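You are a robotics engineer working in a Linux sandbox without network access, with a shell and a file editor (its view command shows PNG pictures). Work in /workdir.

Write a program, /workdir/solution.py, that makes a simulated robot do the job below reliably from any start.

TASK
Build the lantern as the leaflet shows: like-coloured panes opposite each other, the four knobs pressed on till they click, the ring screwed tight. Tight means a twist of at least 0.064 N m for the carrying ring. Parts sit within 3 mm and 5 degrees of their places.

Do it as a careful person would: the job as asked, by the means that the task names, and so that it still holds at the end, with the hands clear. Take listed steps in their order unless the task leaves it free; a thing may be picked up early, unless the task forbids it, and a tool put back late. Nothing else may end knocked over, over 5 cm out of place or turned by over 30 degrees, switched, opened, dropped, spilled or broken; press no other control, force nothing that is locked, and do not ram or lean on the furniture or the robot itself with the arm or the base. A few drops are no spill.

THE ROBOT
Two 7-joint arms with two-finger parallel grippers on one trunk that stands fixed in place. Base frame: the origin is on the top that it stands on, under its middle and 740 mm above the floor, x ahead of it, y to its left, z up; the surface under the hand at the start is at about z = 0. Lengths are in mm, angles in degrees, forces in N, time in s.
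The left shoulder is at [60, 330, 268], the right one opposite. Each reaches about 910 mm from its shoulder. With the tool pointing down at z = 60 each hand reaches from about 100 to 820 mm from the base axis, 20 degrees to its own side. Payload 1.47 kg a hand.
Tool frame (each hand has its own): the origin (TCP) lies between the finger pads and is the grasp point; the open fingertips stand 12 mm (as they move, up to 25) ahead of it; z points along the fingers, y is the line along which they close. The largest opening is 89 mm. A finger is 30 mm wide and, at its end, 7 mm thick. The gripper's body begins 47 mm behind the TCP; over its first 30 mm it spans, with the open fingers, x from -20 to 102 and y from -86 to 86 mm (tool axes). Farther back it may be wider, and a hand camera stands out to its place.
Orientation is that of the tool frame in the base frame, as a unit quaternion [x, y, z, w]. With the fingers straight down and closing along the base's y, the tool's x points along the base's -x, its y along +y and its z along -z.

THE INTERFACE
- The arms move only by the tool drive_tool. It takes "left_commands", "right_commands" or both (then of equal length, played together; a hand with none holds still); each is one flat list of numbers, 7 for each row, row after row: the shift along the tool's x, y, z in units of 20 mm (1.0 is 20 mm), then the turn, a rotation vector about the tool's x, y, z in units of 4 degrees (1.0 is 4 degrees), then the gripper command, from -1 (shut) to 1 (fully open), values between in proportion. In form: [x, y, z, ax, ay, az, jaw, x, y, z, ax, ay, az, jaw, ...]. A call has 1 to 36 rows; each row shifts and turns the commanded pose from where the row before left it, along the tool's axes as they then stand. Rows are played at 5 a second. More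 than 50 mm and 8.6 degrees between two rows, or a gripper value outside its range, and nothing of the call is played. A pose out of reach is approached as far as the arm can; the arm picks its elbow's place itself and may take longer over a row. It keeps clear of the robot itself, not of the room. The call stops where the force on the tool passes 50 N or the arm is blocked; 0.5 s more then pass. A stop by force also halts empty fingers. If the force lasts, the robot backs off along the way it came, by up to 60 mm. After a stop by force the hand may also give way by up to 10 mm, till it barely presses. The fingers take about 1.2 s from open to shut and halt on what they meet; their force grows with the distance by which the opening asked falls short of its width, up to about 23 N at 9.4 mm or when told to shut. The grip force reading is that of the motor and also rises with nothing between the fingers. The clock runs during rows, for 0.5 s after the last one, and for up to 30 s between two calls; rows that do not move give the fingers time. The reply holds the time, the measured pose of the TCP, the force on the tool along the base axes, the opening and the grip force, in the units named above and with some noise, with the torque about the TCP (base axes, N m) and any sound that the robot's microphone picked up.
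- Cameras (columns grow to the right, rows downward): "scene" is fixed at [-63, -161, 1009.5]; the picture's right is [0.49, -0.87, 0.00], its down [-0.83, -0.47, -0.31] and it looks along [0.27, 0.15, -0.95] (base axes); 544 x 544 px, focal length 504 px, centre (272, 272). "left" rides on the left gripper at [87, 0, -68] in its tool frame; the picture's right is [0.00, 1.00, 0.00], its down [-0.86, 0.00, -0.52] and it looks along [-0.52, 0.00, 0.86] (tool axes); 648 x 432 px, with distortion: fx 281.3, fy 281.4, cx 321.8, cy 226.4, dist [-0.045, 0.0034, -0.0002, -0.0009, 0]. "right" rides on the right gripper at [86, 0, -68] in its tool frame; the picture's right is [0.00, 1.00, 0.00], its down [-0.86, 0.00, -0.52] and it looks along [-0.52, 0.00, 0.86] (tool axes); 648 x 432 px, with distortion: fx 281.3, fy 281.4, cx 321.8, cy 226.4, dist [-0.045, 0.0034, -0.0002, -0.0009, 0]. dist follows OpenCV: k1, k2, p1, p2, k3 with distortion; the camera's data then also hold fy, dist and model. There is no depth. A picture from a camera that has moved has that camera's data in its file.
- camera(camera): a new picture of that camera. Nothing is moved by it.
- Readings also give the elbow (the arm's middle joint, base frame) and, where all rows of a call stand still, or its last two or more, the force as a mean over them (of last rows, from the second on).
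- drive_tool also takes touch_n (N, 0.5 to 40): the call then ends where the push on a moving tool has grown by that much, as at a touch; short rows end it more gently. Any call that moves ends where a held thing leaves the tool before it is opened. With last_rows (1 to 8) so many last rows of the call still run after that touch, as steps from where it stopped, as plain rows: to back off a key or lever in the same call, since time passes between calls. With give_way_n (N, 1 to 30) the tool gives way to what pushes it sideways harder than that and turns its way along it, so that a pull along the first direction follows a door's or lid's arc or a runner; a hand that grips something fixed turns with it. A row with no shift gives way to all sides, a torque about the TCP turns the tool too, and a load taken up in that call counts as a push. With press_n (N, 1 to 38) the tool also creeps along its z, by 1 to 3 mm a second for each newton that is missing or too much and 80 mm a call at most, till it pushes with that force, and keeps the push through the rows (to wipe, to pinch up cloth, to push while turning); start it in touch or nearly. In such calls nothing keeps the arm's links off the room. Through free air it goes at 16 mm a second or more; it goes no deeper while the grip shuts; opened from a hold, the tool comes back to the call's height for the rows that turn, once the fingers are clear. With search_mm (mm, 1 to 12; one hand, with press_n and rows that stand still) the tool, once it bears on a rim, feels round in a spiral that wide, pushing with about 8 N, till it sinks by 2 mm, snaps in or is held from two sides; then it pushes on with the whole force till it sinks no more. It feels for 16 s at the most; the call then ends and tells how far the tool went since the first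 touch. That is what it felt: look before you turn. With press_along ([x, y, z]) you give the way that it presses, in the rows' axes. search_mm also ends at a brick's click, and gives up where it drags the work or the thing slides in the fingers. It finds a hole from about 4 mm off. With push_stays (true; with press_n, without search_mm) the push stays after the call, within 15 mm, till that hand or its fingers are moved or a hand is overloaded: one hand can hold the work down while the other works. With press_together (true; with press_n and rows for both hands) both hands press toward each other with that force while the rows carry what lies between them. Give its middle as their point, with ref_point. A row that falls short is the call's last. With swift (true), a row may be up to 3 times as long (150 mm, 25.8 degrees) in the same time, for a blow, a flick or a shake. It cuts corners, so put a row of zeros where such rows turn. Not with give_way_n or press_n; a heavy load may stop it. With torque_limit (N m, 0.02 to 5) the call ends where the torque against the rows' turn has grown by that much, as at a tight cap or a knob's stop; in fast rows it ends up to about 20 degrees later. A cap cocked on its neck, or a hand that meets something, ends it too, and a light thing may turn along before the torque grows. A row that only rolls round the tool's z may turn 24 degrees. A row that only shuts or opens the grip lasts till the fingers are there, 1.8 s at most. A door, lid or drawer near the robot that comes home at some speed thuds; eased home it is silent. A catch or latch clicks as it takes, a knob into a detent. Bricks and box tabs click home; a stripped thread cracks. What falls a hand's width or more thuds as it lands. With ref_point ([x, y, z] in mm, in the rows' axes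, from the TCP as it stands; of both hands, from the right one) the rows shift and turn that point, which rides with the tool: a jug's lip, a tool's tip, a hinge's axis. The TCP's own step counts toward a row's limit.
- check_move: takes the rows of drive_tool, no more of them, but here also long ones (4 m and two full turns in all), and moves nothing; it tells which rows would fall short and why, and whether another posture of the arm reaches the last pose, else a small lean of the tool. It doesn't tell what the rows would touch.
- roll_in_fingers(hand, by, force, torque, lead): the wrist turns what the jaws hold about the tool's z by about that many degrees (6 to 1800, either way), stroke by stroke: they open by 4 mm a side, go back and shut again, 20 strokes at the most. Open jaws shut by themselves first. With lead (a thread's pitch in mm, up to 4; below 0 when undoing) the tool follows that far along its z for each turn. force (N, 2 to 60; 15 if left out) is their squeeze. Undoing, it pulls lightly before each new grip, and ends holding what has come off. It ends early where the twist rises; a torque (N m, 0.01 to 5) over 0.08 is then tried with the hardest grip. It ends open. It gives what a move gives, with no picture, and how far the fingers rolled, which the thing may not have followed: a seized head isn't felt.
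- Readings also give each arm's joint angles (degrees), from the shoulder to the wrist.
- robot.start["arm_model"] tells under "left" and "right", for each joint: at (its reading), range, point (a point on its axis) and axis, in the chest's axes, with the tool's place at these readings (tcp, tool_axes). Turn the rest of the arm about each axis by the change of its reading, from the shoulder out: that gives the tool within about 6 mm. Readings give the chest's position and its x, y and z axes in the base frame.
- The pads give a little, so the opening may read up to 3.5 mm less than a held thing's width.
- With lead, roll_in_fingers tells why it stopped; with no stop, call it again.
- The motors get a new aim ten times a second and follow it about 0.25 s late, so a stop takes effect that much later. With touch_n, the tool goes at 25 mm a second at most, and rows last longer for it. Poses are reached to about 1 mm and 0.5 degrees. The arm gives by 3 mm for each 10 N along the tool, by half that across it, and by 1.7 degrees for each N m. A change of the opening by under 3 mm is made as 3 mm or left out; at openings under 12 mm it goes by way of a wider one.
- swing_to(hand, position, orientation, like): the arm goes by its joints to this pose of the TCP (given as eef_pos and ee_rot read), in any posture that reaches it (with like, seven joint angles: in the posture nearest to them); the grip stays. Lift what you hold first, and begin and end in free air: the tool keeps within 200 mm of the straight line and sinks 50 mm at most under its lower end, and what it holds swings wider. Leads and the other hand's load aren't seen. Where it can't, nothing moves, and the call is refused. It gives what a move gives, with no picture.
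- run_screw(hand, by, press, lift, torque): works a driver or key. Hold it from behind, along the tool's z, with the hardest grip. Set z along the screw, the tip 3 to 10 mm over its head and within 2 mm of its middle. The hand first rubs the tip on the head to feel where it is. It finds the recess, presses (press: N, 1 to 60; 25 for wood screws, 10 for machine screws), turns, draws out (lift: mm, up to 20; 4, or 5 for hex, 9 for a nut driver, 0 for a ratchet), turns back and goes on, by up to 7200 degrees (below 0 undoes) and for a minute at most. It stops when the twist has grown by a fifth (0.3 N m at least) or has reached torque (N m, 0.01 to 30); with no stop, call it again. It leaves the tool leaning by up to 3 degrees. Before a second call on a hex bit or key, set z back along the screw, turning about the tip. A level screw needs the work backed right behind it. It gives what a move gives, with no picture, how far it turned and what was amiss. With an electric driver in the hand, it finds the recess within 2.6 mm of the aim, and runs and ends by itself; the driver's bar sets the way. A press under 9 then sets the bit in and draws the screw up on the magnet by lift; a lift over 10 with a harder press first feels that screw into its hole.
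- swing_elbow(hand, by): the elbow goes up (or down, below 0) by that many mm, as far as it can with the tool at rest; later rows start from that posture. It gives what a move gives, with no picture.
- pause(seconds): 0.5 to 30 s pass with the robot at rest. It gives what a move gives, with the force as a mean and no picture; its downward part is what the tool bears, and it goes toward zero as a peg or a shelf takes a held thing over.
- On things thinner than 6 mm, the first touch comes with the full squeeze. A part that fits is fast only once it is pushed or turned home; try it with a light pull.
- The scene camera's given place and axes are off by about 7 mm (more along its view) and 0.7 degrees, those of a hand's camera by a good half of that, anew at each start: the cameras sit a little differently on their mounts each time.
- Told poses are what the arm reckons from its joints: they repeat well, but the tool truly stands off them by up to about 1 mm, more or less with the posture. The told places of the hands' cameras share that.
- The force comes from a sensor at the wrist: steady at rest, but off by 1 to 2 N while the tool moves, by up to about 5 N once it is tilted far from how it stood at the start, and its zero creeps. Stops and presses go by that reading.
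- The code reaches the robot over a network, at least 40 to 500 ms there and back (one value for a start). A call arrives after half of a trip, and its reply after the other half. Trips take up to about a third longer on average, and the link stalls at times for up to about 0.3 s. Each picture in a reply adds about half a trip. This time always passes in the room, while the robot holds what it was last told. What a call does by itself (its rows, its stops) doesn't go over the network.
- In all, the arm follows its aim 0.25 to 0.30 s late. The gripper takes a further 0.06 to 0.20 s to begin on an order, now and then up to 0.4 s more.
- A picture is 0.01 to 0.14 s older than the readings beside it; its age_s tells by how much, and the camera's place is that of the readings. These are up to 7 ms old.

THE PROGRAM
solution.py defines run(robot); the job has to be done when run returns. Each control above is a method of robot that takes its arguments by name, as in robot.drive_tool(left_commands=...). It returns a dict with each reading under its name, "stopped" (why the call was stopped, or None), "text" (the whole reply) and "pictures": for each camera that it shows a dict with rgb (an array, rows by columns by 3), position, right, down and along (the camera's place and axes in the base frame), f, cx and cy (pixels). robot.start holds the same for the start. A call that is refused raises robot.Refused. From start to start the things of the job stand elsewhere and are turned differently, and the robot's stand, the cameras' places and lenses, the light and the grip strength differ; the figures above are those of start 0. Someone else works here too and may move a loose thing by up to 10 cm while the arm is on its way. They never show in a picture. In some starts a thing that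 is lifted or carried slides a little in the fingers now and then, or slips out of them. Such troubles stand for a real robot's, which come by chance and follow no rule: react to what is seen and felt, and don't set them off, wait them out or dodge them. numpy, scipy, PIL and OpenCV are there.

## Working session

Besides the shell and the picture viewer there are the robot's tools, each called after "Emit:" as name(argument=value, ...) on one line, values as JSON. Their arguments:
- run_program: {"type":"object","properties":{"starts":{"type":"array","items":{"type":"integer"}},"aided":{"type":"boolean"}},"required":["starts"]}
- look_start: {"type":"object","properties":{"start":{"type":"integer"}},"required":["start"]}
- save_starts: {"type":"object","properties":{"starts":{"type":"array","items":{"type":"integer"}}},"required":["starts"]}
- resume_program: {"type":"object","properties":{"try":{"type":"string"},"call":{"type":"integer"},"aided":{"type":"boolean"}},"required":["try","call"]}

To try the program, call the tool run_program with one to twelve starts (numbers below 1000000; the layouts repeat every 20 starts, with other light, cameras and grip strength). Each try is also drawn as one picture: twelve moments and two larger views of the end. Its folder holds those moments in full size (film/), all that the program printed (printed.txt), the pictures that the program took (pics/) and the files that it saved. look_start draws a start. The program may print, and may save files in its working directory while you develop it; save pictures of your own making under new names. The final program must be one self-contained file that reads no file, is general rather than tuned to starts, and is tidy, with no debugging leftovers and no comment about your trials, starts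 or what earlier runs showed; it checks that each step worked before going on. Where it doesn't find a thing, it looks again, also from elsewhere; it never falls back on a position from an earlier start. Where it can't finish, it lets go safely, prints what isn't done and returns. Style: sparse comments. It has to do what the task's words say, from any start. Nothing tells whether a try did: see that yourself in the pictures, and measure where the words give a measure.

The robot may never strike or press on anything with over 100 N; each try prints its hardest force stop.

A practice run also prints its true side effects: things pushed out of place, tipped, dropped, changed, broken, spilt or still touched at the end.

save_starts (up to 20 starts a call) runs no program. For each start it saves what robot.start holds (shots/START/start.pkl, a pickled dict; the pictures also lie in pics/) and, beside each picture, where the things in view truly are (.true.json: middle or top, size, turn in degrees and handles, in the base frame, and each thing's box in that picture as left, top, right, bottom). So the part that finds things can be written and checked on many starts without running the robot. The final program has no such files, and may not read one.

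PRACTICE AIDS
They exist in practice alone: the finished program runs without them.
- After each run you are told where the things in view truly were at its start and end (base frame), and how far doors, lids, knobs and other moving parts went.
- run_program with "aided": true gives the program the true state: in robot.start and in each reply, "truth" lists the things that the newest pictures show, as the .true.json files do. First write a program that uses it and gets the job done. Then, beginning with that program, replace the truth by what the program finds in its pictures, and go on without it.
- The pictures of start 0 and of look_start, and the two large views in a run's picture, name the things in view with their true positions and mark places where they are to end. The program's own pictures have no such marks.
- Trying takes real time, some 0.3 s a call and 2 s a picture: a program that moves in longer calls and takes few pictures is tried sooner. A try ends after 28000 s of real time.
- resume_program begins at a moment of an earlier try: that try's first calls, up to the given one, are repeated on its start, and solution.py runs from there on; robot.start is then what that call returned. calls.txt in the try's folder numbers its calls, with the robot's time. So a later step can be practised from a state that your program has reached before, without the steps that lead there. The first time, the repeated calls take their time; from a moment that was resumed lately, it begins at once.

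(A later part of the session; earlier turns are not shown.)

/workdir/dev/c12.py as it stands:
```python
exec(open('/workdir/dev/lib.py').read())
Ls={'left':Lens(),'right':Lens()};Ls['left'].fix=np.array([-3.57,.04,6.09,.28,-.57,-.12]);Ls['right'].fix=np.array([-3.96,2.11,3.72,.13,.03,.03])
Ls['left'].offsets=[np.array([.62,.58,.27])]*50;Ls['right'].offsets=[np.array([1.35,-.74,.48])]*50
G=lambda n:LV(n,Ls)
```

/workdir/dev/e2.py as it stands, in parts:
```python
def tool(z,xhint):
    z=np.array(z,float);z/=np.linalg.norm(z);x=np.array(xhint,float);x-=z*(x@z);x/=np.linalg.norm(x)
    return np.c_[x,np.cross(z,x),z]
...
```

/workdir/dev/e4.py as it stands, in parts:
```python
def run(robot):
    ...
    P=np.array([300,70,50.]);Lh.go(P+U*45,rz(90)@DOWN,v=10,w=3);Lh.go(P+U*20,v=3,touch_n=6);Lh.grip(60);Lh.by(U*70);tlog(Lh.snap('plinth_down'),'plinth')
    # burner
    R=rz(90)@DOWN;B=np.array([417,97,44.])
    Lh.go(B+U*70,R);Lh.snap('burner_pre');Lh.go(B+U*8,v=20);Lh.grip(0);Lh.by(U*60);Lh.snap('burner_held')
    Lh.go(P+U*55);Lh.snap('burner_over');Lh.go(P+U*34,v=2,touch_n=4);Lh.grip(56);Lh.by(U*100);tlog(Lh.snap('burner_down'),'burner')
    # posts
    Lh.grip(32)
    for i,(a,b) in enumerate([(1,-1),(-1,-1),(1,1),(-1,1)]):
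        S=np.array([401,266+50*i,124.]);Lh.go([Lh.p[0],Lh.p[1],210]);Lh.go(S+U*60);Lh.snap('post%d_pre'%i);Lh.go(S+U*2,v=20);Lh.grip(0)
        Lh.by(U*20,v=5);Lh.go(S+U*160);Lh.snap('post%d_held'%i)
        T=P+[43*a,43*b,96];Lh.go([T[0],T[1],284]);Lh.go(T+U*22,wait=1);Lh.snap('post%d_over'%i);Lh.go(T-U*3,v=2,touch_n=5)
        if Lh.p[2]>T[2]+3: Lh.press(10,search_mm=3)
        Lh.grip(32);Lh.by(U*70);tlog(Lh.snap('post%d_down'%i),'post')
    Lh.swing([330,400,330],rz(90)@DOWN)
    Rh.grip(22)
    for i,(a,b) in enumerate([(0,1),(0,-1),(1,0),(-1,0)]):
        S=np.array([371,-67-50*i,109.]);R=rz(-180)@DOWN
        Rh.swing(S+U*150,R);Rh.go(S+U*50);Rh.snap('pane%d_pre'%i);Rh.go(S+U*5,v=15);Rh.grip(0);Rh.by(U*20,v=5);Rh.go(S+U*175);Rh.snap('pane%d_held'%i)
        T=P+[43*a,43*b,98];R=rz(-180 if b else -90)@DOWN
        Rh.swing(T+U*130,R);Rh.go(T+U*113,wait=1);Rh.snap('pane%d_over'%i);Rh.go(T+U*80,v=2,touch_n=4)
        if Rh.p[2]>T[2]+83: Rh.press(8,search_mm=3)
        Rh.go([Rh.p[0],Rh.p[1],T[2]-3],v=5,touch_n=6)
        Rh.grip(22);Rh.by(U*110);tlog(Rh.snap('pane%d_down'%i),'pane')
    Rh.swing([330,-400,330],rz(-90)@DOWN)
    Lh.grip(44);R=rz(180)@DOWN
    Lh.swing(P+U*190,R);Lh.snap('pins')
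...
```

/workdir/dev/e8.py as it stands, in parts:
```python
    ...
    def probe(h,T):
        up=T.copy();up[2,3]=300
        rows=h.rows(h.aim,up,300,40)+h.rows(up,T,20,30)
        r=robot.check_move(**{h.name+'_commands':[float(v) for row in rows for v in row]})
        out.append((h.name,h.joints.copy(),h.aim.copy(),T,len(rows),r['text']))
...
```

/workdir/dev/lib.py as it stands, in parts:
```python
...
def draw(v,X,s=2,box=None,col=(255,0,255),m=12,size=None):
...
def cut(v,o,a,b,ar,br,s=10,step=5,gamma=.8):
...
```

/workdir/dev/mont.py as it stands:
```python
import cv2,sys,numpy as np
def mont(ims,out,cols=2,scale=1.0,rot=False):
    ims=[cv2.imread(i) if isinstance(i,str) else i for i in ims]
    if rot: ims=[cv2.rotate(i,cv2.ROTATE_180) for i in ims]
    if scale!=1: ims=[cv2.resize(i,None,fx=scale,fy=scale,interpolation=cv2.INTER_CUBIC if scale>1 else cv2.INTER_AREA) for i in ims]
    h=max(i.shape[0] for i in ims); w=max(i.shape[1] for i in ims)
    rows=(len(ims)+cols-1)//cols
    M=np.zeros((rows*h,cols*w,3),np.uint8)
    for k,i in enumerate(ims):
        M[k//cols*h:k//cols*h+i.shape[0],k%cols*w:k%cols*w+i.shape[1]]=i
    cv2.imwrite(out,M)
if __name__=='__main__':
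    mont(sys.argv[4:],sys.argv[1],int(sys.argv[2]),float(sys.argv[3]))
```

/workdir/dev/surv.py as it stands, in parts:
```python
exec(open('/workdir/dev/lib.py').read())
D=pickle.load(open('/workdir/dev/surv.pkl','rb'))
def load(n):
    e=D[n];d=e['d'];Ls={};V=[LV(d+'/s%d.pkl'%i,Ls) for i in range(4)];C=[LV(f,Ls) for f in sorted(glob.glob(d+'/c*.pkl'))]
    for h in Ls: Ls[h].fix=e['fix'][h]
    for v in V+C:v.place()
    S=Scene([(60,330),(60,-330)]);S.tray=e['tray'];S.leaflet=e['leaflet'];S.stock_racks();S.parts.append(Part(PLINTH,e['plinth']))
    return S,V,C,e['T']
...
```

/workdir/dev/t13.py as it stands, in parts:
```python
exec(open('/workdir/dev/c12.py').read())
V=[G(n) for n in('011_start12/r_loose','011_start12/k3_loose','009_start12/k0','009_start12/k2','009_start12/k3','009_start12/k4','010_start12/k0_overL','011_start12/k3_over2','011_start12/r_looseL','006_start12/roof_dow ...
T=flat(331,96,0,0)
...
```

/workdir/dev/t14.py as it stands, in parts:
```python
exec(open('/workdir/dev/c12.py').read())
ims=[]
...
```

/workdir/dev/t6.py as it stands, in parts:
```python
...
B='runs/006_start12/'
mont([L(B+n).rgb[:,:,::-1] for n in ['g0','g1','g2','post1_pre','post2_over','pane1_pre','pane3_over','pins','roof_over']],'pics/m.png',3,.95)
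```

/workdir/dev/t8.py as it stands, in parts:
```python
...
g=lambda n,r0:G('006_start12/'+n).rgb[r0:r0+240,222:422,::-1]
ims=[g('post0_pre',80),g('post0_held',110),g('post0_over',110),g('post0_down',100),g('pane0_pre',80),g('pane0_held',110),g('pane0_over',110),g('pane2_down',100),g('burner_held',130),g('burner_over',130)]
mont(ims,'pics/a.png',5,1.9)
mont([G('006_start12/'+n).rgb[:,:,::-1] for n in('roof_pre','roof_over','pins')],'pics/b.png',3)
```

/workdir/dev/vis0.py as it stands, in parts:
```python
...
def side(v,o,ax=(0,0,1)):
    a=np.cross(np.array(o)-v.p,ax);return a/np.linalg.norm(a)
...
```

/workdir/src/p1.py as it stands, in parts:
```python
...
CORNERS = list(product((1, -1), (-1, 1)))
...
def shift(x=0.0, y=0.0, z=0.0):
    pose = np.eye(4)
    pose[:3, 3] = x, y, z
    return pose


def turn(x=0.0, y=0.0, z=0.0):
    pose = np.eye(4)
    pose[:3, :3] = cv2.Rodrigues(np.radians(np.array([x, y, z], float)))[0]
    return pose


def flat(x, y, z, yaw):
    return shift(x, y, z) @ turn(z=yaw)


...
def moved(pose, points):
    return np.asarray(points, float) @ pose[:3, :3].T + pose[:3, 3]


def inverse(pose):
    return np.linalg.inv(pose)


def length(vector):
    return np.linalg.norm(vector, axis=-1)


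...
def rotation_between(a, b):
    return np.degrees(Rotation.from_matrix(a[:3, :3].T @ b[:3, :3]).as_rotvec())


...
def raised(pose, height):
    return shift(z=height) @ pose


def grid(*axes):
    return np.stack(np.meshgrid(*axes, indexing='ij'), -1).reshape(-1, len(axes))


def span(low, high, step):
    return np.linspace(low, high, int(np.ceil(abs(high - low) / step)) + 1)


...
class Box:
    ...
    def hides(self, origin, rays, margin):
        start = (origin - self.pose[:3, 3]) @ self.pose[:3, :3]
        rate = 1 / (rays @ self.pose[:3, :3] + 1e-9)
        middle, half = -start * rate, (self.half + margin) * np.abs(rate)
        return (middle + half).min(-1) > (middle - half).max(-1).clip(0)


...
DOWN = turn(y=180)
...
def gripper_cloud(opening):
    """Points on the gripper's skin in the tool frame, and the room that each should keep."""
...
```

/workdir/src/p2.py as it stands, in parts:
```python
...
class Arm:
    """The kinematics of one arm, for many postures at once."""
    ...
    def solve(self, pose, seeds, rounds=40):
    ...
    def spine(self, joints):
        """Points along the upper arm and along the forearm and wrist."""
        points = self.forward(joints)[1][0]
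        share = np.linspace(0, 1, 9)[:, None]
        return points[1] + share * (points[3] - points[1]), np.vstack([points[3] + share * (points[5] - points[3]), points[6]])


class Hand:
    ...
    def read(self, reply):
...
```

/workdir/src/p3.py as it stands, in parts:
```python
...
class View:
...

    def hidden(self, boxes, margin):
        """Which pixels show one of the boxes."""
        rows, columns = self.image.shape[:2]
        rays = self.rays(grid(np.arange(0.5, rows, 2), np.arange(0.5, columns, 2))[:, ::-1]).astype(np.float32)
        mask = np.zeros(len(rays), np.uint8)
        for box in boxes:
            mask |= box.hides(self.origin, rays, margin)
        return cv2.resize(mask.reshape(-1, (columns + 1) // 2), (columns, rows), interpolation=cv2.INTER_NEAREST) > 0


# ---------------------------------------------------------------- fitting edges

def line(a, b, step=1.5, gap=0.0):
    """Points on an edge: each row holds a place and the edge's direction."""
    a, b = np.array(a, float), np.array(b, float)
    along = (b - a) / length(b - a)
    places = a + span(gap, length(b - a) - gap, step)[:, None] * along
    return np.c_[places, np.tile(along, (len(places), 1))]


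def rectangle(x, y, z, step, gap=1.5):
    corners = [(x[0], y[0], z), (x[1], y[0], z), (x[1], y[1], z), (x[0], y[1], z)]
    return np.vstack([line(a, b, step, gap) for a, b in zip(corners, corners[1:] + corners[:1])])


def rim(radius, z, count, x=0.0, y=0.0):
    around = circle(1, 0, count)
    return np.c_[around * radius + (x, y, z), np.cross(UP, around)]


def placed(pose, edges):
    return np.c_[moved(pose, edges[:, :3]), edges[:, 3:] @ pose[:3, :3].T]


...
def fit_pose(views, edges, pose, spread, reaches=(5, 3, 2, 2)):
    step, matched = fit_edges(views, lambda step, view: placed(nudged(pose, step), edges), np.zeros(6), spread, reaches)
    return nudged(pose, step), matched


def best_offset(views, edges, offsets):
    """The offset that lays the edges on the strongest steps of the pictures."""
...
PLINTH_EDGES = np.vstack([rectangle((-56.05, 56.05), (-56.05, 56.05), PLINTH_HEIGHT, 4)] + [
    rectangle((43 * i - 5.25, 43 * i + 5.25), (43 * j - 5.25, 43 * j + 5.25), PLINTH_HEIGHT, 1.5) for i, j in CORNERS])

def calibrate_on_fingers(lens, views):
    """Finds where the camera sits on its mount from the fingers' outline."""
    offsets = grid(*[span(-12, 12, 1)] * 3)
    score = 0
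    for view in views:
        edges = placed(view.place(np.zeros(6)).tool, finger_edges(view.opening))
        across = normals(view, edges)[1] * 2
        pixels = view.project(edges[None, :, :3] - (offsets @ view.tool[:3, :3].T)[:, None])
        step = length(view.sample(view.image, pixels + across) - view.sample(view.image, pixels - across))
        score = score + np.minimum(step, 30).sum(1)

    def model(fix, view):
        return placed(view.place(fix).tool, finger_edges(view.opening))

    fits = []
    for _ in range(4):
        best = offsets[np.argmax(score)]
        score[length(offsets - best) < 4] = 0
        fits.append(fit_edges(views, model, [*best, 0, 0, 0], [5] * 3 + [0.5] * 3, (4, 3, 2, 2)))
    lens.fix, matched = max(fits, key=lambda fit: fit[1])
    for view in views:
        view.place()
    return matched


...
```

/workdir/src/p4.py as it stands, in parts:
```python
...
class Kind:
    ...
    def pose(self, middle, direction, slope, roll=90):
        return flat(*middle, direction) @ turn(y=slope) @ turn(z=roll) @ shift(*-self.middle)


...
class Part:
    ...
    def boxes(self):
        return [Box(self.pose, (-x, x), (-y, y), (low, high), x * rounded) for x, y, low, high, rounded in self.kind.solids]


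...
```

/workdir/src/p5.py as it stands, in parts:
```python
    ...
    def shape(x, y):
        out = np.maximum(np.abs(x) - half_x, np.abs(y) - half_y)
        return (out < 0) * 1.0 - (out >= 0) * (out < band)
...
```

```bash
cd /workdir; cat > dev/t22.py <<'E'
exec(open('/workdir/dev/lib.py').read())
out,am,qR=pickle.load(open('runs/012_start0/probe.pkl','rb'))
A={h:Arm(am[h],np.array([0,0,268.])) for h in am};print(qR)
P,room=gripper_cloud(30)
res={}
for h,q,aim,T,n,text in out:
    m=re.search(r'short: row (\d+)',text);k=n-int(m.group(1)) if m else 0
    why=re.sub(r'.*\(row \d+: ','',text).split(';')[0] if m else 'ok'
    if 'stretch' in why or 'joint' in why or k>13: continue
    sh=float(re.search(r'short by ([\d.]+)',text).group(1)) if m else 0
    feats=[]
    for z in ([k*267/14+min(sh,19)] if m else np.arange(0,267,30)):
        p=raised(T,z);X=moved(p,P);d=np.hypot(X[:,0]-60,X[:,1]+330)
        Q=A[h].solve(p,q,20)
        if not len(Q):continue
        S=A[h].spine(Q[0])[1];ds=np.hypot(S[:,0]-60,S[:,1]+330)
        f=[d[X[:,2]<150].min(initial=300),d[(X[:,2]>=150)&(X[:,2]<340)].min(initial=300),ds[S[:,2]<380].min(initial=300)]
        feats.append(f)
    if feats: res.setdefault((h,why),[]).append(np.min(feats,0).round().astype(int).tolist())
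for k,v in res.items():
    print(k,len(v))
    if k[1]=='ok':
        for j in range(3): print('   ',sorted(v,key=lambda f:f[j])[:7])
    else: print('   ',sorted(v,key=lambda f:f[1]))
E
python3 dev/t22.py | cut -c1-900; python3 - <<'E'
import pickle,cv2
a,b=pickle.load(open('/workdir/runs/012_start0/sc.pkl','rb'))
cv2.imwrite('/workdir/pics/a.png',cv2.resize(a['pictures']['scene']['rgb'][:,:,::-1],None,fx=1.6,fy=1.6))
print([t for t in a['truth'] if 'board' in t['name']])
E
```

```text
[ -14.9  -38.8  -19.9  119.3  -12.2   97.5 -152.1]
('right', 'ok') 68
    [[78, 78, 129], [81, 81, 100], [91, 91, 99], [93, 93, 139], [111, 111, 118], [113, 113, 93], [118, 88, 163]]
    [[163, 75, 74], [78, 78, 129], [81, 81, 100], [118, 88, 163], [91, 91, 99], [93, 93, 139], [165, 100, 119]]
    [[137, 136, 65], [126, 113, 69], [163, 75, 74], [157, 157, 79], [137, 118, 81], [158, 158, 81], [141, 141, 84]]
('right', "the arm would meet the robot's body") 22
    [[300, 25, 247], [300, 26, 188], [300, 34, 183], [300, 38, 300], [300, 39, 193], [300, 42, 106], [300, 45, 210], [300, 46, 300], [300, 47, 281], [300, 50, 247], [300, 51, 243], [300, 51, 208], [300, 51, 245], [300, 52, 248], [111, 53, 175], [300, 55, 113], [300, 56, 113], [300, 57, 244], [300, 58, 300], [300, 61, 84], [300, 62, 241], [300, 62, 119]]
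('left', 'the arm would meet the other arm') 40
    [[300, 19, 300], [300, 32, 168], [300, 35, 300], [300, 37, 300], [300, 38, 300], [300, 40, 300], [300, 47, 300], [300, 49, 86], [300, 50, 300], [300, 53, 300], [300, 53, 300], [300, 53, 300], [300, 53, 300], [300, 58, 300], [300, 59, 300], [300, 62, 300], [300, 69, 174], [300, 69, 300], [300, 70, 132], [137, 71, 197], [300, 71, 300], [300, 72, 199], [300, 74, 180], [300, 75, 182], [300, 81, 300], [300, 81, 300], [300, 84, 147], [300, 85, 300], [91, 85, 136], [98, 87, 138], [79, 88, 144], [300, 88, 300], [300, 89, 148], [300, 91, 182], [300, 95, 153], [300, 97, 207], [300, 101, 157], [300, 104, 300], [300, 110, 300], [300, 111, 178]]
('left', 'ok') 25
    [[82, 82, 160], [86, 86, 150], [86, 86, 145], [96, 96, 222], [96, 96, 233], [96, 95, 149], [99, 99, 160]]
    [[82, 82, 160], [86, 86, 150], [86, 86, 145], [96, 95, 149], [96, 96, 222], [96, 96, 233], [99, 99, 160]]
    [[86, 86, 145], [96, 95, 149], [86, 86, 150], [99, 99, 160], [82, 82, 160], [103, 103, 164], [103, 103, 164]]
('left', "the arm would meet the robot's body") 2
    [[300, 71, 172], [81, 98, 184]]
[{'name': 'lantern set board', 'centre': [281.0, 96.0, 16.0], 'size': [720.0, 240.0, 32.0], 'yaw': -90.0, 'tilt': 0, 'foot_top_z': [0.0, 32.0]}]
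```

View /workdir/pics/a.png

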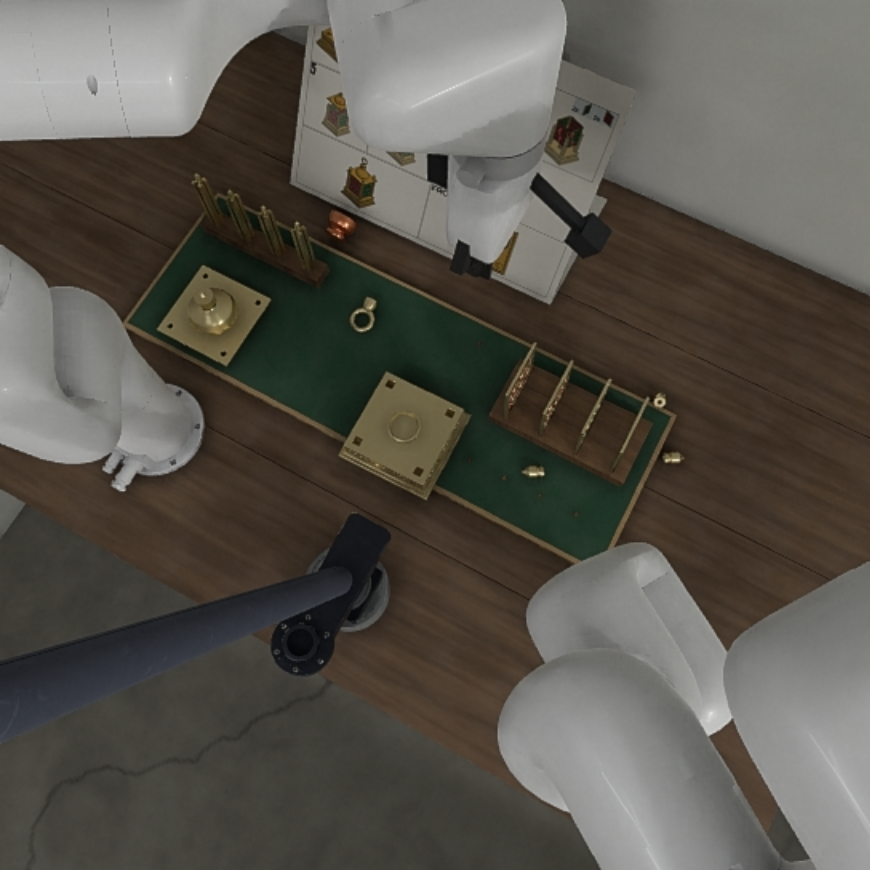

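```bash
cd /workdir; cat > dev/t23.py <<'E'
exec(open('/workdir/dev/c12.py').read())
ims=[]
v=G('006_start12/post3_over');ims.append(cut(v,(257,27,144),(1,0,0),(0,1,0),(-14,14),(-14,14),s=16,step=2))
v=G('006_start12/post1_held');T=v.tool
ims.append(cut(v,moved(T,(7,0,110)),T[:3,1],-T[:3,2],(-14,14),(-6,22),s=16,step=2))
ims.append(cut(v,moved(T,(0,0,2)),T[:3,1],T[:3,0],(-14,14),(-14,14),s=16,step=2))
v=G('006_start12/pane1_held');T=v.tool
ims.append(cut(v,moved(T,(39,0,97.5)),T[:3,1],-T[:3,2],(-14,14),(-10,18),s=16,step=2))
v=G('006_start12/roof_held');T=v.tool
ims.append(cut(v,moved(T,(43,43,70)),T[:3,1],T[:3,0],(-12,16),(-12,16),s=16,step=2))
ims.append(cut(v,moved(T,(0,0,9)),T[:3,1],T[:3,0],(-14,14),(-14,14),s=16,step=2))
v=G('006_start12/pane1_over');ims.append(cut(v,(343,27,144),(1,0,0),(0,1,0),(-14,14),(-14,14),s=16,step=2))
v=G('006_start12/pins');ims.append(cut(v,(343,27,144),(1,0,0),(0,1,0),(-14,14),(-14,14),s=16,step=2))
mont(ims,'pics/a.png',4)
E
python3 dev/t23.py
```

```text
(no output)
```

View /workdir/pics/a.png

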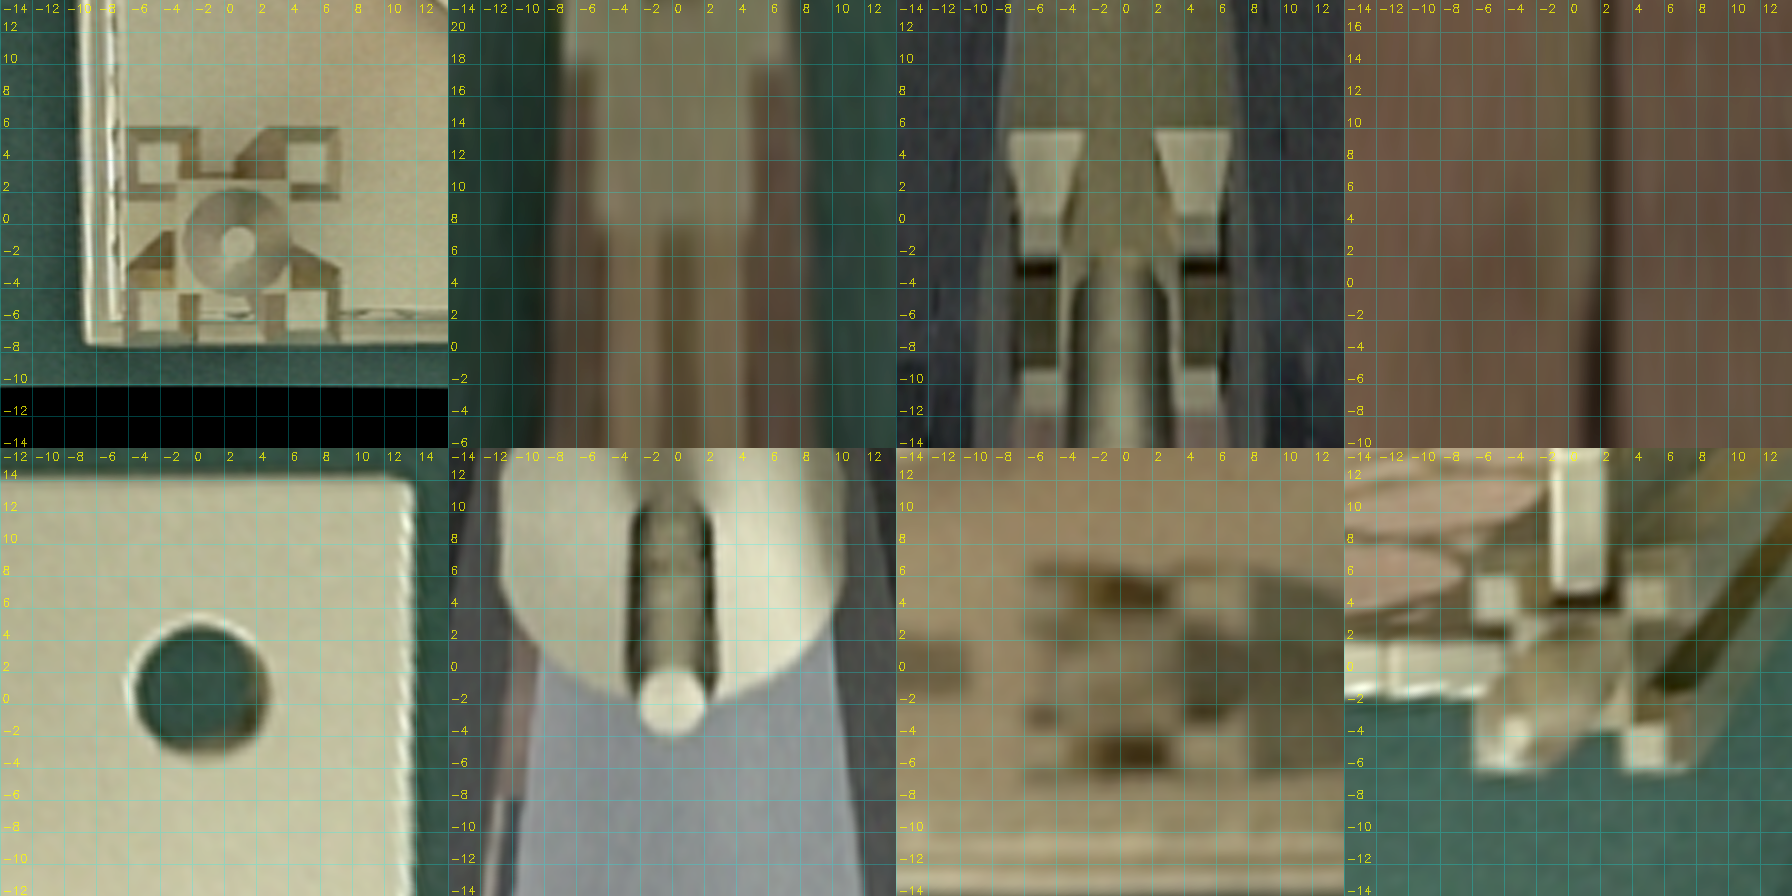

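```bash
cd /workdir; python3 - <<'E'
s=open('/workdir/src/p3.py').read()
a=s.index('def calibrate_on_fingers')
s=s[:a].rstrip()+'''
ROOF_EDGES = np.vstack([rectangle((-56, 56), (-56, 56), 4, 4)] + [rim(3.9, 4, 14, 43 * i, 43 * j) for i, j in CORNERS])
POST_TOP_EDGES = np.vstack([rectangle((3.5 * i, 6.1 * i), (3.5 * j, 6.1 * j), 108, 0.7, 0.6) for i, j in CORNERS])
# Posts and panes are seen from their +x side.
POST_EDGES = np.vstack([POST_TOP_EDGES, line((5, -3.5, 0), (5, 3.5, 0), 0.5)] + [edge for y in (1, -1) for edge in (
    line((7, 7 * y, 17), (7, 7 * y, 101), 4), line((5, 5 * y, 2), (5, 5 * y, 8), 2),
    line((7, 5.6 * y, 14), (7, 6.4 * y, 14), 0.4), line((7, 3 * y, 104), (7, 6.2 * y, 104), 0.5))])
PANE_TOP_EDGES = np.vstack([line((-37, y, 93), (37, y, 93), 5) for y in (1.5, -1.5)]
                           + [line((x, -0.6, 93), (x, 0.6, 93), 0.15) for x in (39, -39)])
PANE_EDGES = np.vstack([PANE_TOP_EDGES, line((39, -0.6, 0), (39, 0.6, 0), 0.15)]
                       + [line((39, y, 3), (39, y, 90), 6) for y in (1.5, -1.5)])


'''+s[a:]
s=s.replace('''    def hidden(self, boxes, margin):
        """Which pixels show one of the boxes."""
        rows, columns = self.image.shape[:2]
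        rays = self.rays(grid(np.arange(0.5, rows, 2), np.arange(0.5, columns, 2))[:, ::-1]).astype(np.float32)
        mask = np.zeros(len(rays), np.uint8)
        for box in boxes:
            mask |= box.hides(self.origin, rays, margin)
''','''    def hidden(self, boxes, margin):
        """Which pixels show one of the boxes."""
        rows, columns = self.image.shape[:2]
        rays = self.rays(grid(np.arange(0.5, rows, 2), np.arange(0.5, columns, 2))[:, ::-1])
        rays /= length(rays)[:, None]
        mask = np.zeros(len(rays), np.uint8)
        for box in boxes:
            towards = box.pose[:3, 3] - self.origin
            near = (rays @ towards) ** 2 > towards @ towards - length(box.half + margin) ** 2
            mask[near] |= box.hides(self.origin, rays[near], margin)
''')
open('/workdir/src/p3.py','w').write(s)
E
cat > dev/t23.py <<'E'
exec(open('/workdir/dev/c12.py').read())
ims=[]
def rel(a,b): return np.r_[(inverse(a)@b)[:3,3],rotation_between(a,b)].round(2)
def fit(n,E,nom,spread,rng,show=True,reach=(4,3,2,2)):
    v=G('006_start12/'+n);p=nom(v);o=best_offset([v],placed(p,E),grid(*[span(-r,r,.5) for r in rng])@p[:3,:3].T)
    q,m=fit_pose([v],E,shift(*o)@p,spread,reach);print(n,rel(p,q),round(m,2))
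    if show: ims.append(draw(v,moved(q,E[:,:3]),box='auto',size=440))
for i in range(4):
    for w in('held','over'): fit('post%d_%s'%(i,w),POST_EDGES,lambda v:v.tool@DOWN@turn(z=180)@turn(z=180)@shift(z=-110)@np.eye(4) if 0 else v.tool@turn(x=180)@shift(z=-110),[2,.3,3,.5,2,.5],(3,0,2),i==1)
for i in range(4): fit('post%d_pre'%i,POST_EDGES[:len(POST_TOP_EDGES)],lambda v:flat(401,266+50*i,16,-90),[2,2,.3,.01,.01,1],(4,4,0),i==1)
for i in range(4):
    for w in('held','over'): fit('pane%d_%s'%(i,w),PANE_EDGES,lambda v:v.tool@turn(x=180)@shift(z=-97.5),[2,.3,3,.5,2,.5],(3,0,2),i==1,(6,4,2,2))
for i in range(4): fit('pane%d_pre'%i,PANE_TOP_EDGES,lambda v:flat(371,-67-50*i,16.5,0),[2,2,.3,.01,.01,1],(4,9,0),i==1)
fit('roof_pre',ROOF_EDGES,lambda v:flat(281,346,20,0),[3,3,3,2,2,2],(4,4,0))
for w in('held','over'): fit('roof_'+w,ROOF_EDGES,lambda v:v.tool@turn(x=180)@shift(z=-73),[3,3,3,3,3,2],(3,3,3),w=='held')
fit('roof_down',ROOF_EDGES,lambda v:flat(300,70,145,0),[3,3,3,2,2,2],(4,4,0))
E4=np.vstack([placed(shift(43*i,43*j,24),POST_TOP_EDGES) for i,j in CORNERS])
for n in('pins','pane0_over','pane3_over','post3_down'): fit(n,E4,lambda v:flat(300,70,12,0),[2,2,.5,.01,.01,1],(4,4,0),n in('pane0_over','pins'))
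for n in('pins','pane0_over','pane3_over','post3_down','post1_over','roof_over','roof_down'): fit(n,PLINTH_EDGES,lambda v:flat(300,70,12,0),[2,2,.5,.01,.01,1],(4,4,0),False)
mont(ims,'pics/a.png',4)
E
python3 dev/t23.py
```

```text
post0_held [-1.27 -0.26  0.08 -0.19 -1.74 -0.09] 0.76
post0_over [-1.5  -0.23  0.06 -0.18 -1.66 -0.03] 0.77
post1_held [-1.06 -0.04  0.92 -0.03 -1.89  0.02] 0.78
post1_over [-1.01 -0.09  1.31 -0.06 -1.52  0.09] 0.72
post2_held [-2.01 -0.21  0.48 -0.16 -2.01 -0.  ] 0.7
post2_over [-1.85 -0.25  1.4  -0.21  0.14 -0.06] 0.6
post3_held [-1.79 -0.07  2.59 -0.17  0.49 -0.11] 0.59
post3_over [-1.89  0.01  2.08 -0.05  0.14 -0.06] 0.55
post0_pre [-1.91  0.11 -0.01  0.   -0.    0.29] 0.71
post1_pre [-1.86  0.15 -0.01  0.   -0.    0.1 ] 0.69
post2_pre [-2.01 -0.1  -0.02 -0.   -0.    0.16] 0.81
post3_pre [-1.93 -0.14 -0.01 -0.   -0.    0.2 ] 0.81
pane0_held [-0.11 -0.11  0.18 -0.07  0.05 -0.27] 0.56
pane0_over [-0.57  0.03 -0.04 -0.02  0.22 -0.13] 0.77
pane1_held [ 0.16 -0.06 -0.36 -0.08 -0.   -0.11] 0.6
pane1_over [ 0.13  0.07 -0.49  0.03 -0.46 -0.11] 0.79
pane2_held [ 0.5  -0.13  0.14 -0.07  0.13 -0.44] 0.62
pane2_over [ 0.41  0.04 -0.11 -0.12 -0.67 -0.27] 0.6
pane3_held [-0.04 -0.1  -0.51 -0.11  0.18 -0.26] 0.62
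pane3_over [-0.02 -0.01 -0.36 -0.16  0.25 -0.2 ] 0.75
pane0_pre [ 0.38  2.1  -0.16 -0.   -0.   -0.16] 0.78
pane1_pre [ 0.22  2.45 -0.05  0.   -0.    0.02] 0.72
pane2_pre [ 0.33  1.87 -0.15  0.   -0.   -0.04] 0.8
pane3_pre [ 0.4   2.22 -0.1  -0.   -0.   -0.1 ] 0.78
roof_pre [ 0.1  -0.2  -1.21 -0.17  0.11  0.13] 0.91
roof_held [ 1.32 -0.27 -0.57 -0.02 -0.83  0.05] 0.77
roof_over [ 1.2  -0.23 -0.59 -0.16 -0.87  0.02] 0.78
roof_down [ 0.49 -0.31 -1.42  0.05  0.05  0.03] 0.85
pins [-0.03 -0.19  0.55 -0.   -0.    0.4 ] 0.67
pane0_over [-0.21 -0.66  0.32 -0.    0.    0.41] 0.53
pane3_over [ 0.46 -0.51  0.36  0.   -0.    0.3 ] 0.55
post3_down [ 0.37 -0.35  0.33  0.   -0.    0.63] 0.56
pins [-0.13 -0.43  0.03 -0.   -0.    0.62] 0.41
pane0_over [ 0.23 -0.84  0.05 -0.    0.    0.41] 0.46
pane3_over [-5.01 -0.56  0.07  0.   -0.    0.5 ] 0.32
post3_down [-0.73 -0.66 -0.03 -0.   -0.    1.12] 0.39
post1_over [-0.15 -0.53 -0.48 -0.    0.    0.65] 0.59
roof_over [-0.04 -1.26  0.03 -0.    0.    0.47] 0.27
roof_down [-0.21  2.45 -0.07  0.   -0.    0.49] 0.25
```

View /workdir/pics/a.png

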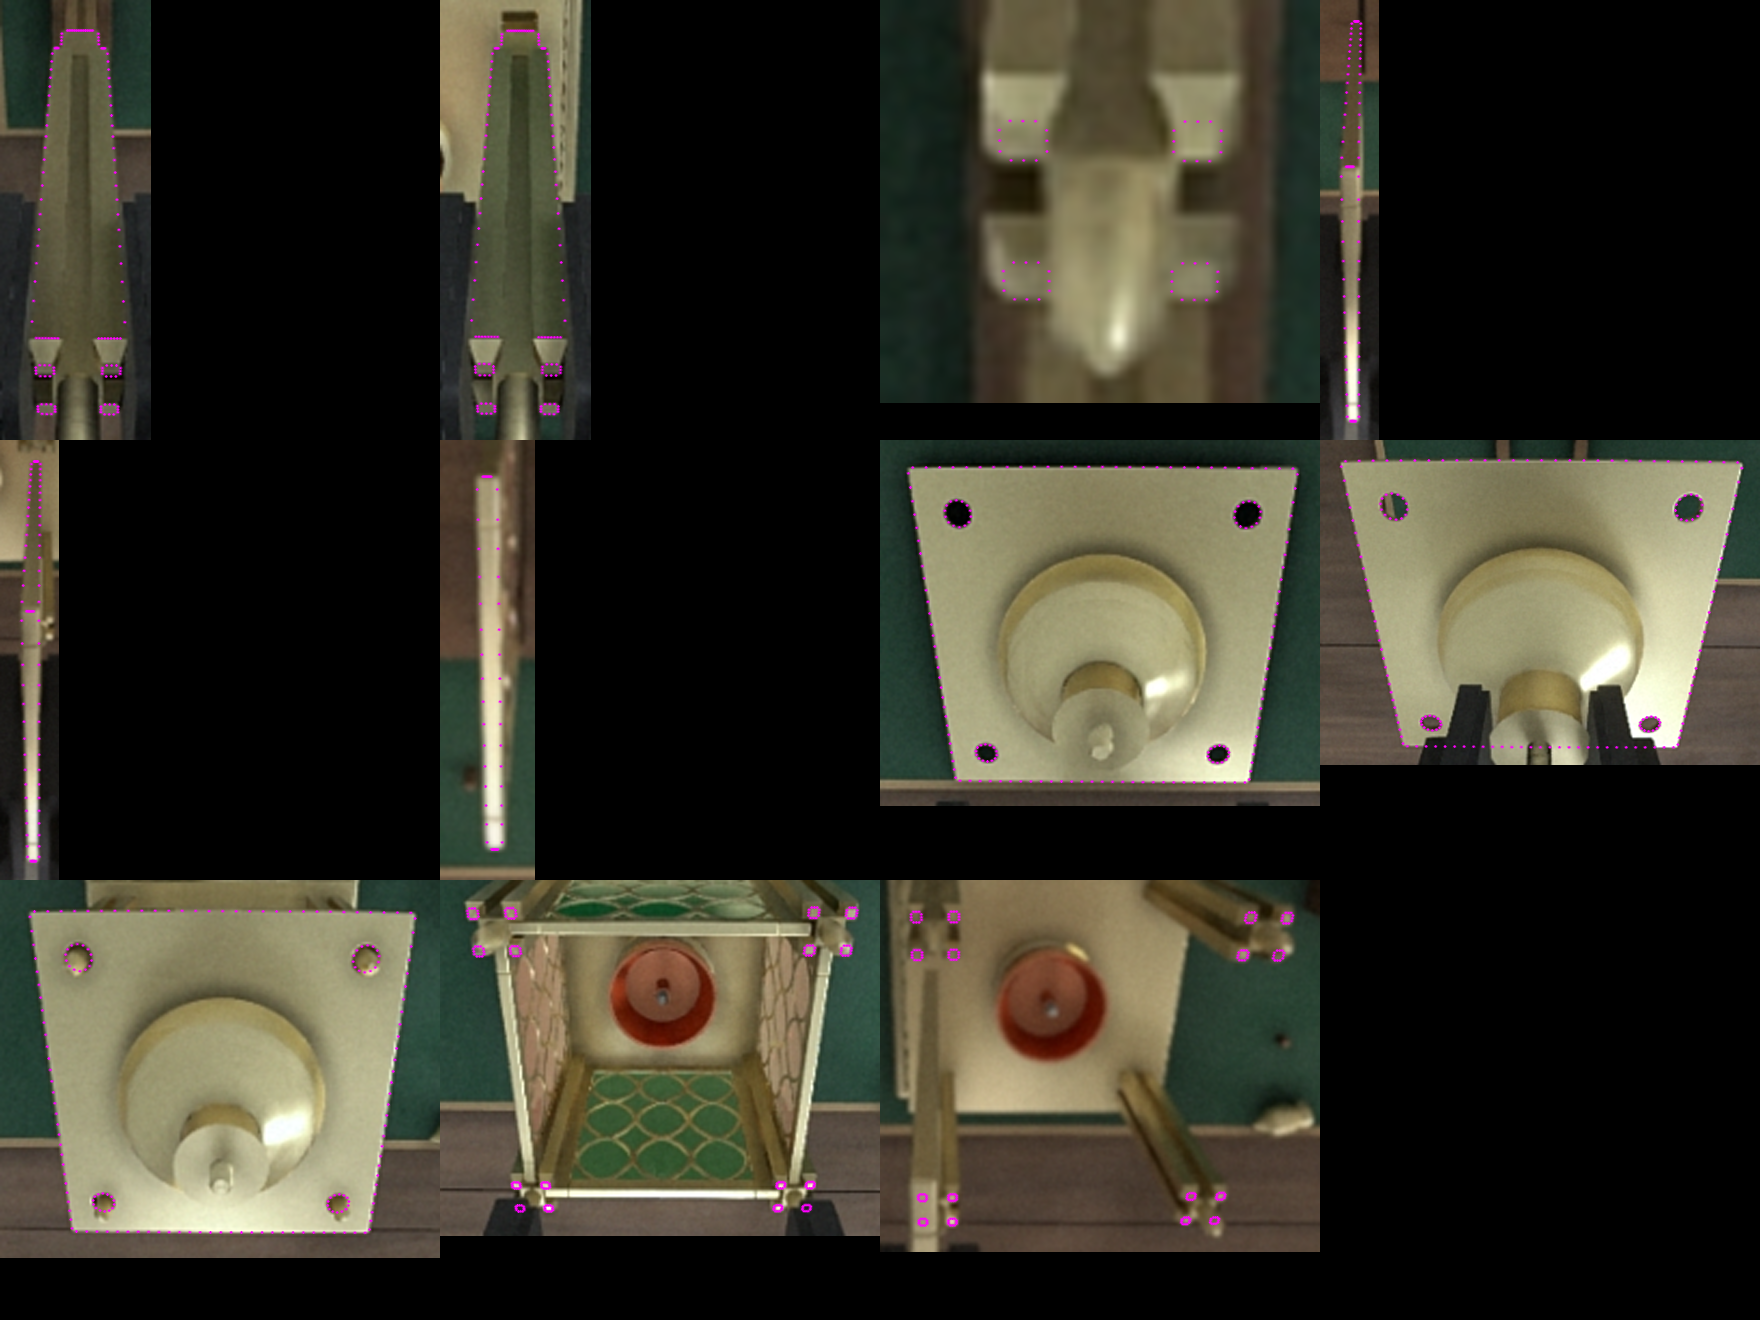

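```bash
cd /workdir; grep "   T " runs/006_start12/log.txt | tail -16; python3 - <<'E'
s=open('/workdir/src/p3.py').read()
s=s.replace("(-56, 56), (-56, 56), 4, 4)] + [rim(3.9, 4, 14,","(-56, 56), (-56, 56), 3, 4)] + [rim(3.9, 3, 14,")
s=s.replace("108, 0.7, 0.6)","110, 0.7, 0.6)").replace("(7, 7 * y, 17), (7, 7 * y, 101)","(7, 7 * y, 19), (7, 7 * y, 103)")
s=s.replace("line((7, 5.6 * y, 14), (7, 6.4 * y, 14), 0.4), line((7, 3 * y, 104), (7, 6.2 * y, 104), 0.5)","line((7, 5.6 * y, 16), (7, 6.4 * y, 16), 0.4), line((7, 3 * y, 106), (7, 6.2 * y, 106), 0.5)")
open('/workdir/src/p3.py','w').write(s)
E
cat > dev/t24.py <<'E'
exec(open('/workdir/dev/c12.py').read())
ims=[]
for n in('post0_held','post1_held','post3_held','post1_over','post2_over','post3_over'):
    v=G('006_start12/'+n);T=v.tool
    ims.append(cut(v,moved(T,(7,0,110)),T[:3,1],-T[:3,2],(-12,12),(-6,32),s=12,step=2,gamma=.7))
mont(ims,'pics/a.png',6)
E
python3 dev/t24.py; sed -i 's/shift(43\*i,43\*j,24)/shift(43*i,43*j,22)/; s/^mont.*//' dev/t23.py; python3 dev/t23.py | grep "^post\|^roof"
```

```text
   T lantern plinth [300.0, 69.0, 34.0] -179.0 0
   T copper oil burner [301.0, 70.0, 66.0] -3.0 0
   T grooved post [257.0, 112.0, 96.0] -89.0 0
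   T red jali pane [300.0, 113.0, 97.0] 0.0 0
   T grooved post [343.0, 113.0, 96.0] -90.0 0
   T green jali pane [343.0, 70.0, 97.0] 90.0 0
   T grooved post [257.0, 26.0, 96.0] -89.0 0
   T red jali pane [300.0, 27.0, 97.0] 0.0 0
   T grooved post [343.0, 27.0, 96.0] -90.0 0
   T green jali pane [257.0, 70.0, 97.0] 90.0 0
   T domed lantern roof [301.0, 70.0, 178.0] -90.0 0
   T acorn knob [192.0, -257.0, 13.0] 169.0 0
   T acorn knob [442.0, -258.0, 20.0] -160.0 87
   T acorn knob [225.0, -61.0, 20.0] -153.0 87
   T acorn knob [380.0, -259.0, 20.0] -118.0 87
   T carrying ring [457.0, -133.0, 14.0] 39.0 116
post0_held [-2.54 -0.18 -2.26 -0.17 -1.28 -0.06] 0.62
post0_over [-2.55 -0.2  -2.15 -0.16 -1.19 -0.08] 0.72
post1_held [-1.7  -0.04 -0.66 -0.02 -1.12  0.01] 0.65
post1_over [-1.67 -0.08 -0.29 -0.06 -0.82  0.08] 0.65
post2_held [-1.84 -0.2  -0.87 -0.13 -1.49  0.03] 0.64
post2_over [-2.89 -0.1  -1.33 -0.1  -1.31  0.08] 0.66
post3_held [-3.01  0.   -0.47 -0.03 -1.25  0.05] 0.62
post3_over [-3.1   0.04 -0.66  0.   -1.36  0.01] 0.69
post0_pre [-0.48  0.12 -0.02  0.   -0.    0.3 ] 0.75
post1_pre [-0.42  0.22 -0.02 -0.   -0.    0.09] 0.69
post2_pre [-0.54 -0.12 -0.03 -0.   -0.   -0.04] 0.73
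post3_pre [-0.49 -0.12 -0.03 -0.   -0.    0.18] 0.79
roof_pre [ 0.1  -0.19 -0.22 -0.2   0.08  0.13] 0.94
roof_held [ 1.3  -0.26  0.42 -0.08 -0.84  0.09] 0.77
roof_over [ 1.18 -0.22  0.4  -0.18 -0.87  0.03] 0.79
roof_down [ 0.51 -0.33 -0.43  0.12  0.07  0.01] 0.85
post3_down [ 0.37 -0.35  0.33  0.   -0.    0.63] 0.56
post3_down [-0.73 -0.66 -0.03 -0.   -0.    1.12] 0.39
post1_over [-0.15 -0.53 -0.48 -0.    0.    0.65] 0.59
roof_over [-0.04 -1.26  0.03 -0.    0.    0.47] 0.27
roof_down [-0.21  2.45 -0.07  0.   -0.    0.49] 0.25
```

View /workdir/pics/a.png

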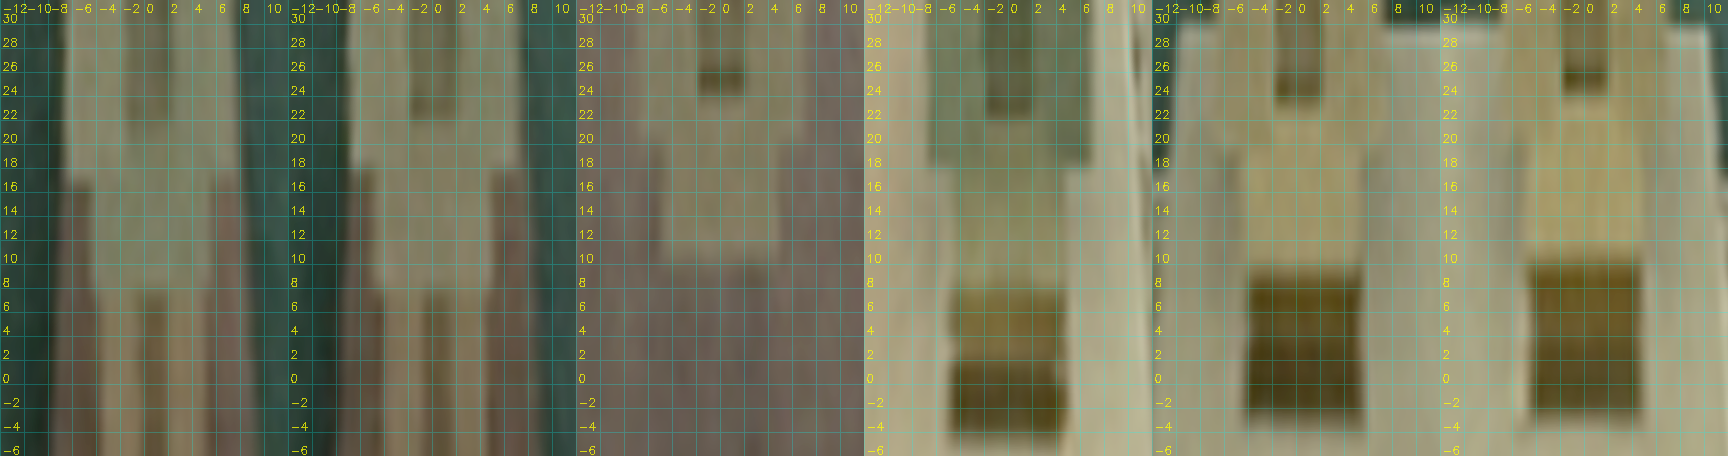

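```bash
cd /workdir; cat > dev/t24.py <<'E'
exec(open('/workdir/dev/c12.py').read())
v=G('006_start12/roof_down');seen=set()
for t in v.truth:
    if t['name'] not in seen: seen.add(t['name']);print(t['name'],t['size'],t['foot_top_z'])
ims=[]
for n in ('011_start12/r_overL','011_start12/r_looseL','010_start12/k0_over','010_start12/k0_held'):
    if os.path.exists('runs/'+n+'.pkl'):
        v=G(n)
        if 'L' in n: ims.append(cut(v,(300.5,69.7,144.5),(-1,0,0),(0,0,1),(-45,45),(-5,80),s=5,step=10))
        else: ims.append(v.rgb[:,124:524,::-1])
mont(ims,'pics/a.png',4)
E
python3 dev/t24.py; ls runs/010_start12/*.pkl runs/011_start12/*.pkl | xargs -n1 basename | tr '\n' ' '
```

```text
lantern plinth [128.0, 128.0, 43.0] [12.0, 55.0]
copper oil burner [42.0, 42.0, 32.0] [50.0, 82.0]
grooved post [14.0, 14.0, 124.0] [34.0, 158.0]
red jali pane [78.0, 3.0, 93.0] [50.0, 143.0]
green jali pane [78.0, 3.0, 93.0] [50.0, 143.0]
domed lantern roof [112.0, 112.0, 65.0] [145.0, 210.0]
acorn knob [16.0, 16.0, 26.0] [0.0, 26.0]
carrying ring [36.0, 19.0, 48.0] [-11.0, 39.0]
k0_doneL.pkl k0_held.pkl k0_over.pkl k0_overL.pkl k0_pressed.pkl k0_touchL.pkl k3_held.pkl k3_looseL.pkl k3_over.pkl k3_overL.pkl k1_done.pkl k1_held.pkl k1_over.pkl k3_done.pkl k3_loose.pkl k3_loose2.pkl k3_over2.pkl k3_reheld.pkl r_2.pkl r_down.pkl r_held.pkl r_held2.pkl r_loose.pkl r_looseL.pkl r_over.pkl r_overL.pkl r_pre.pkl r_touchL.pkl 
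```

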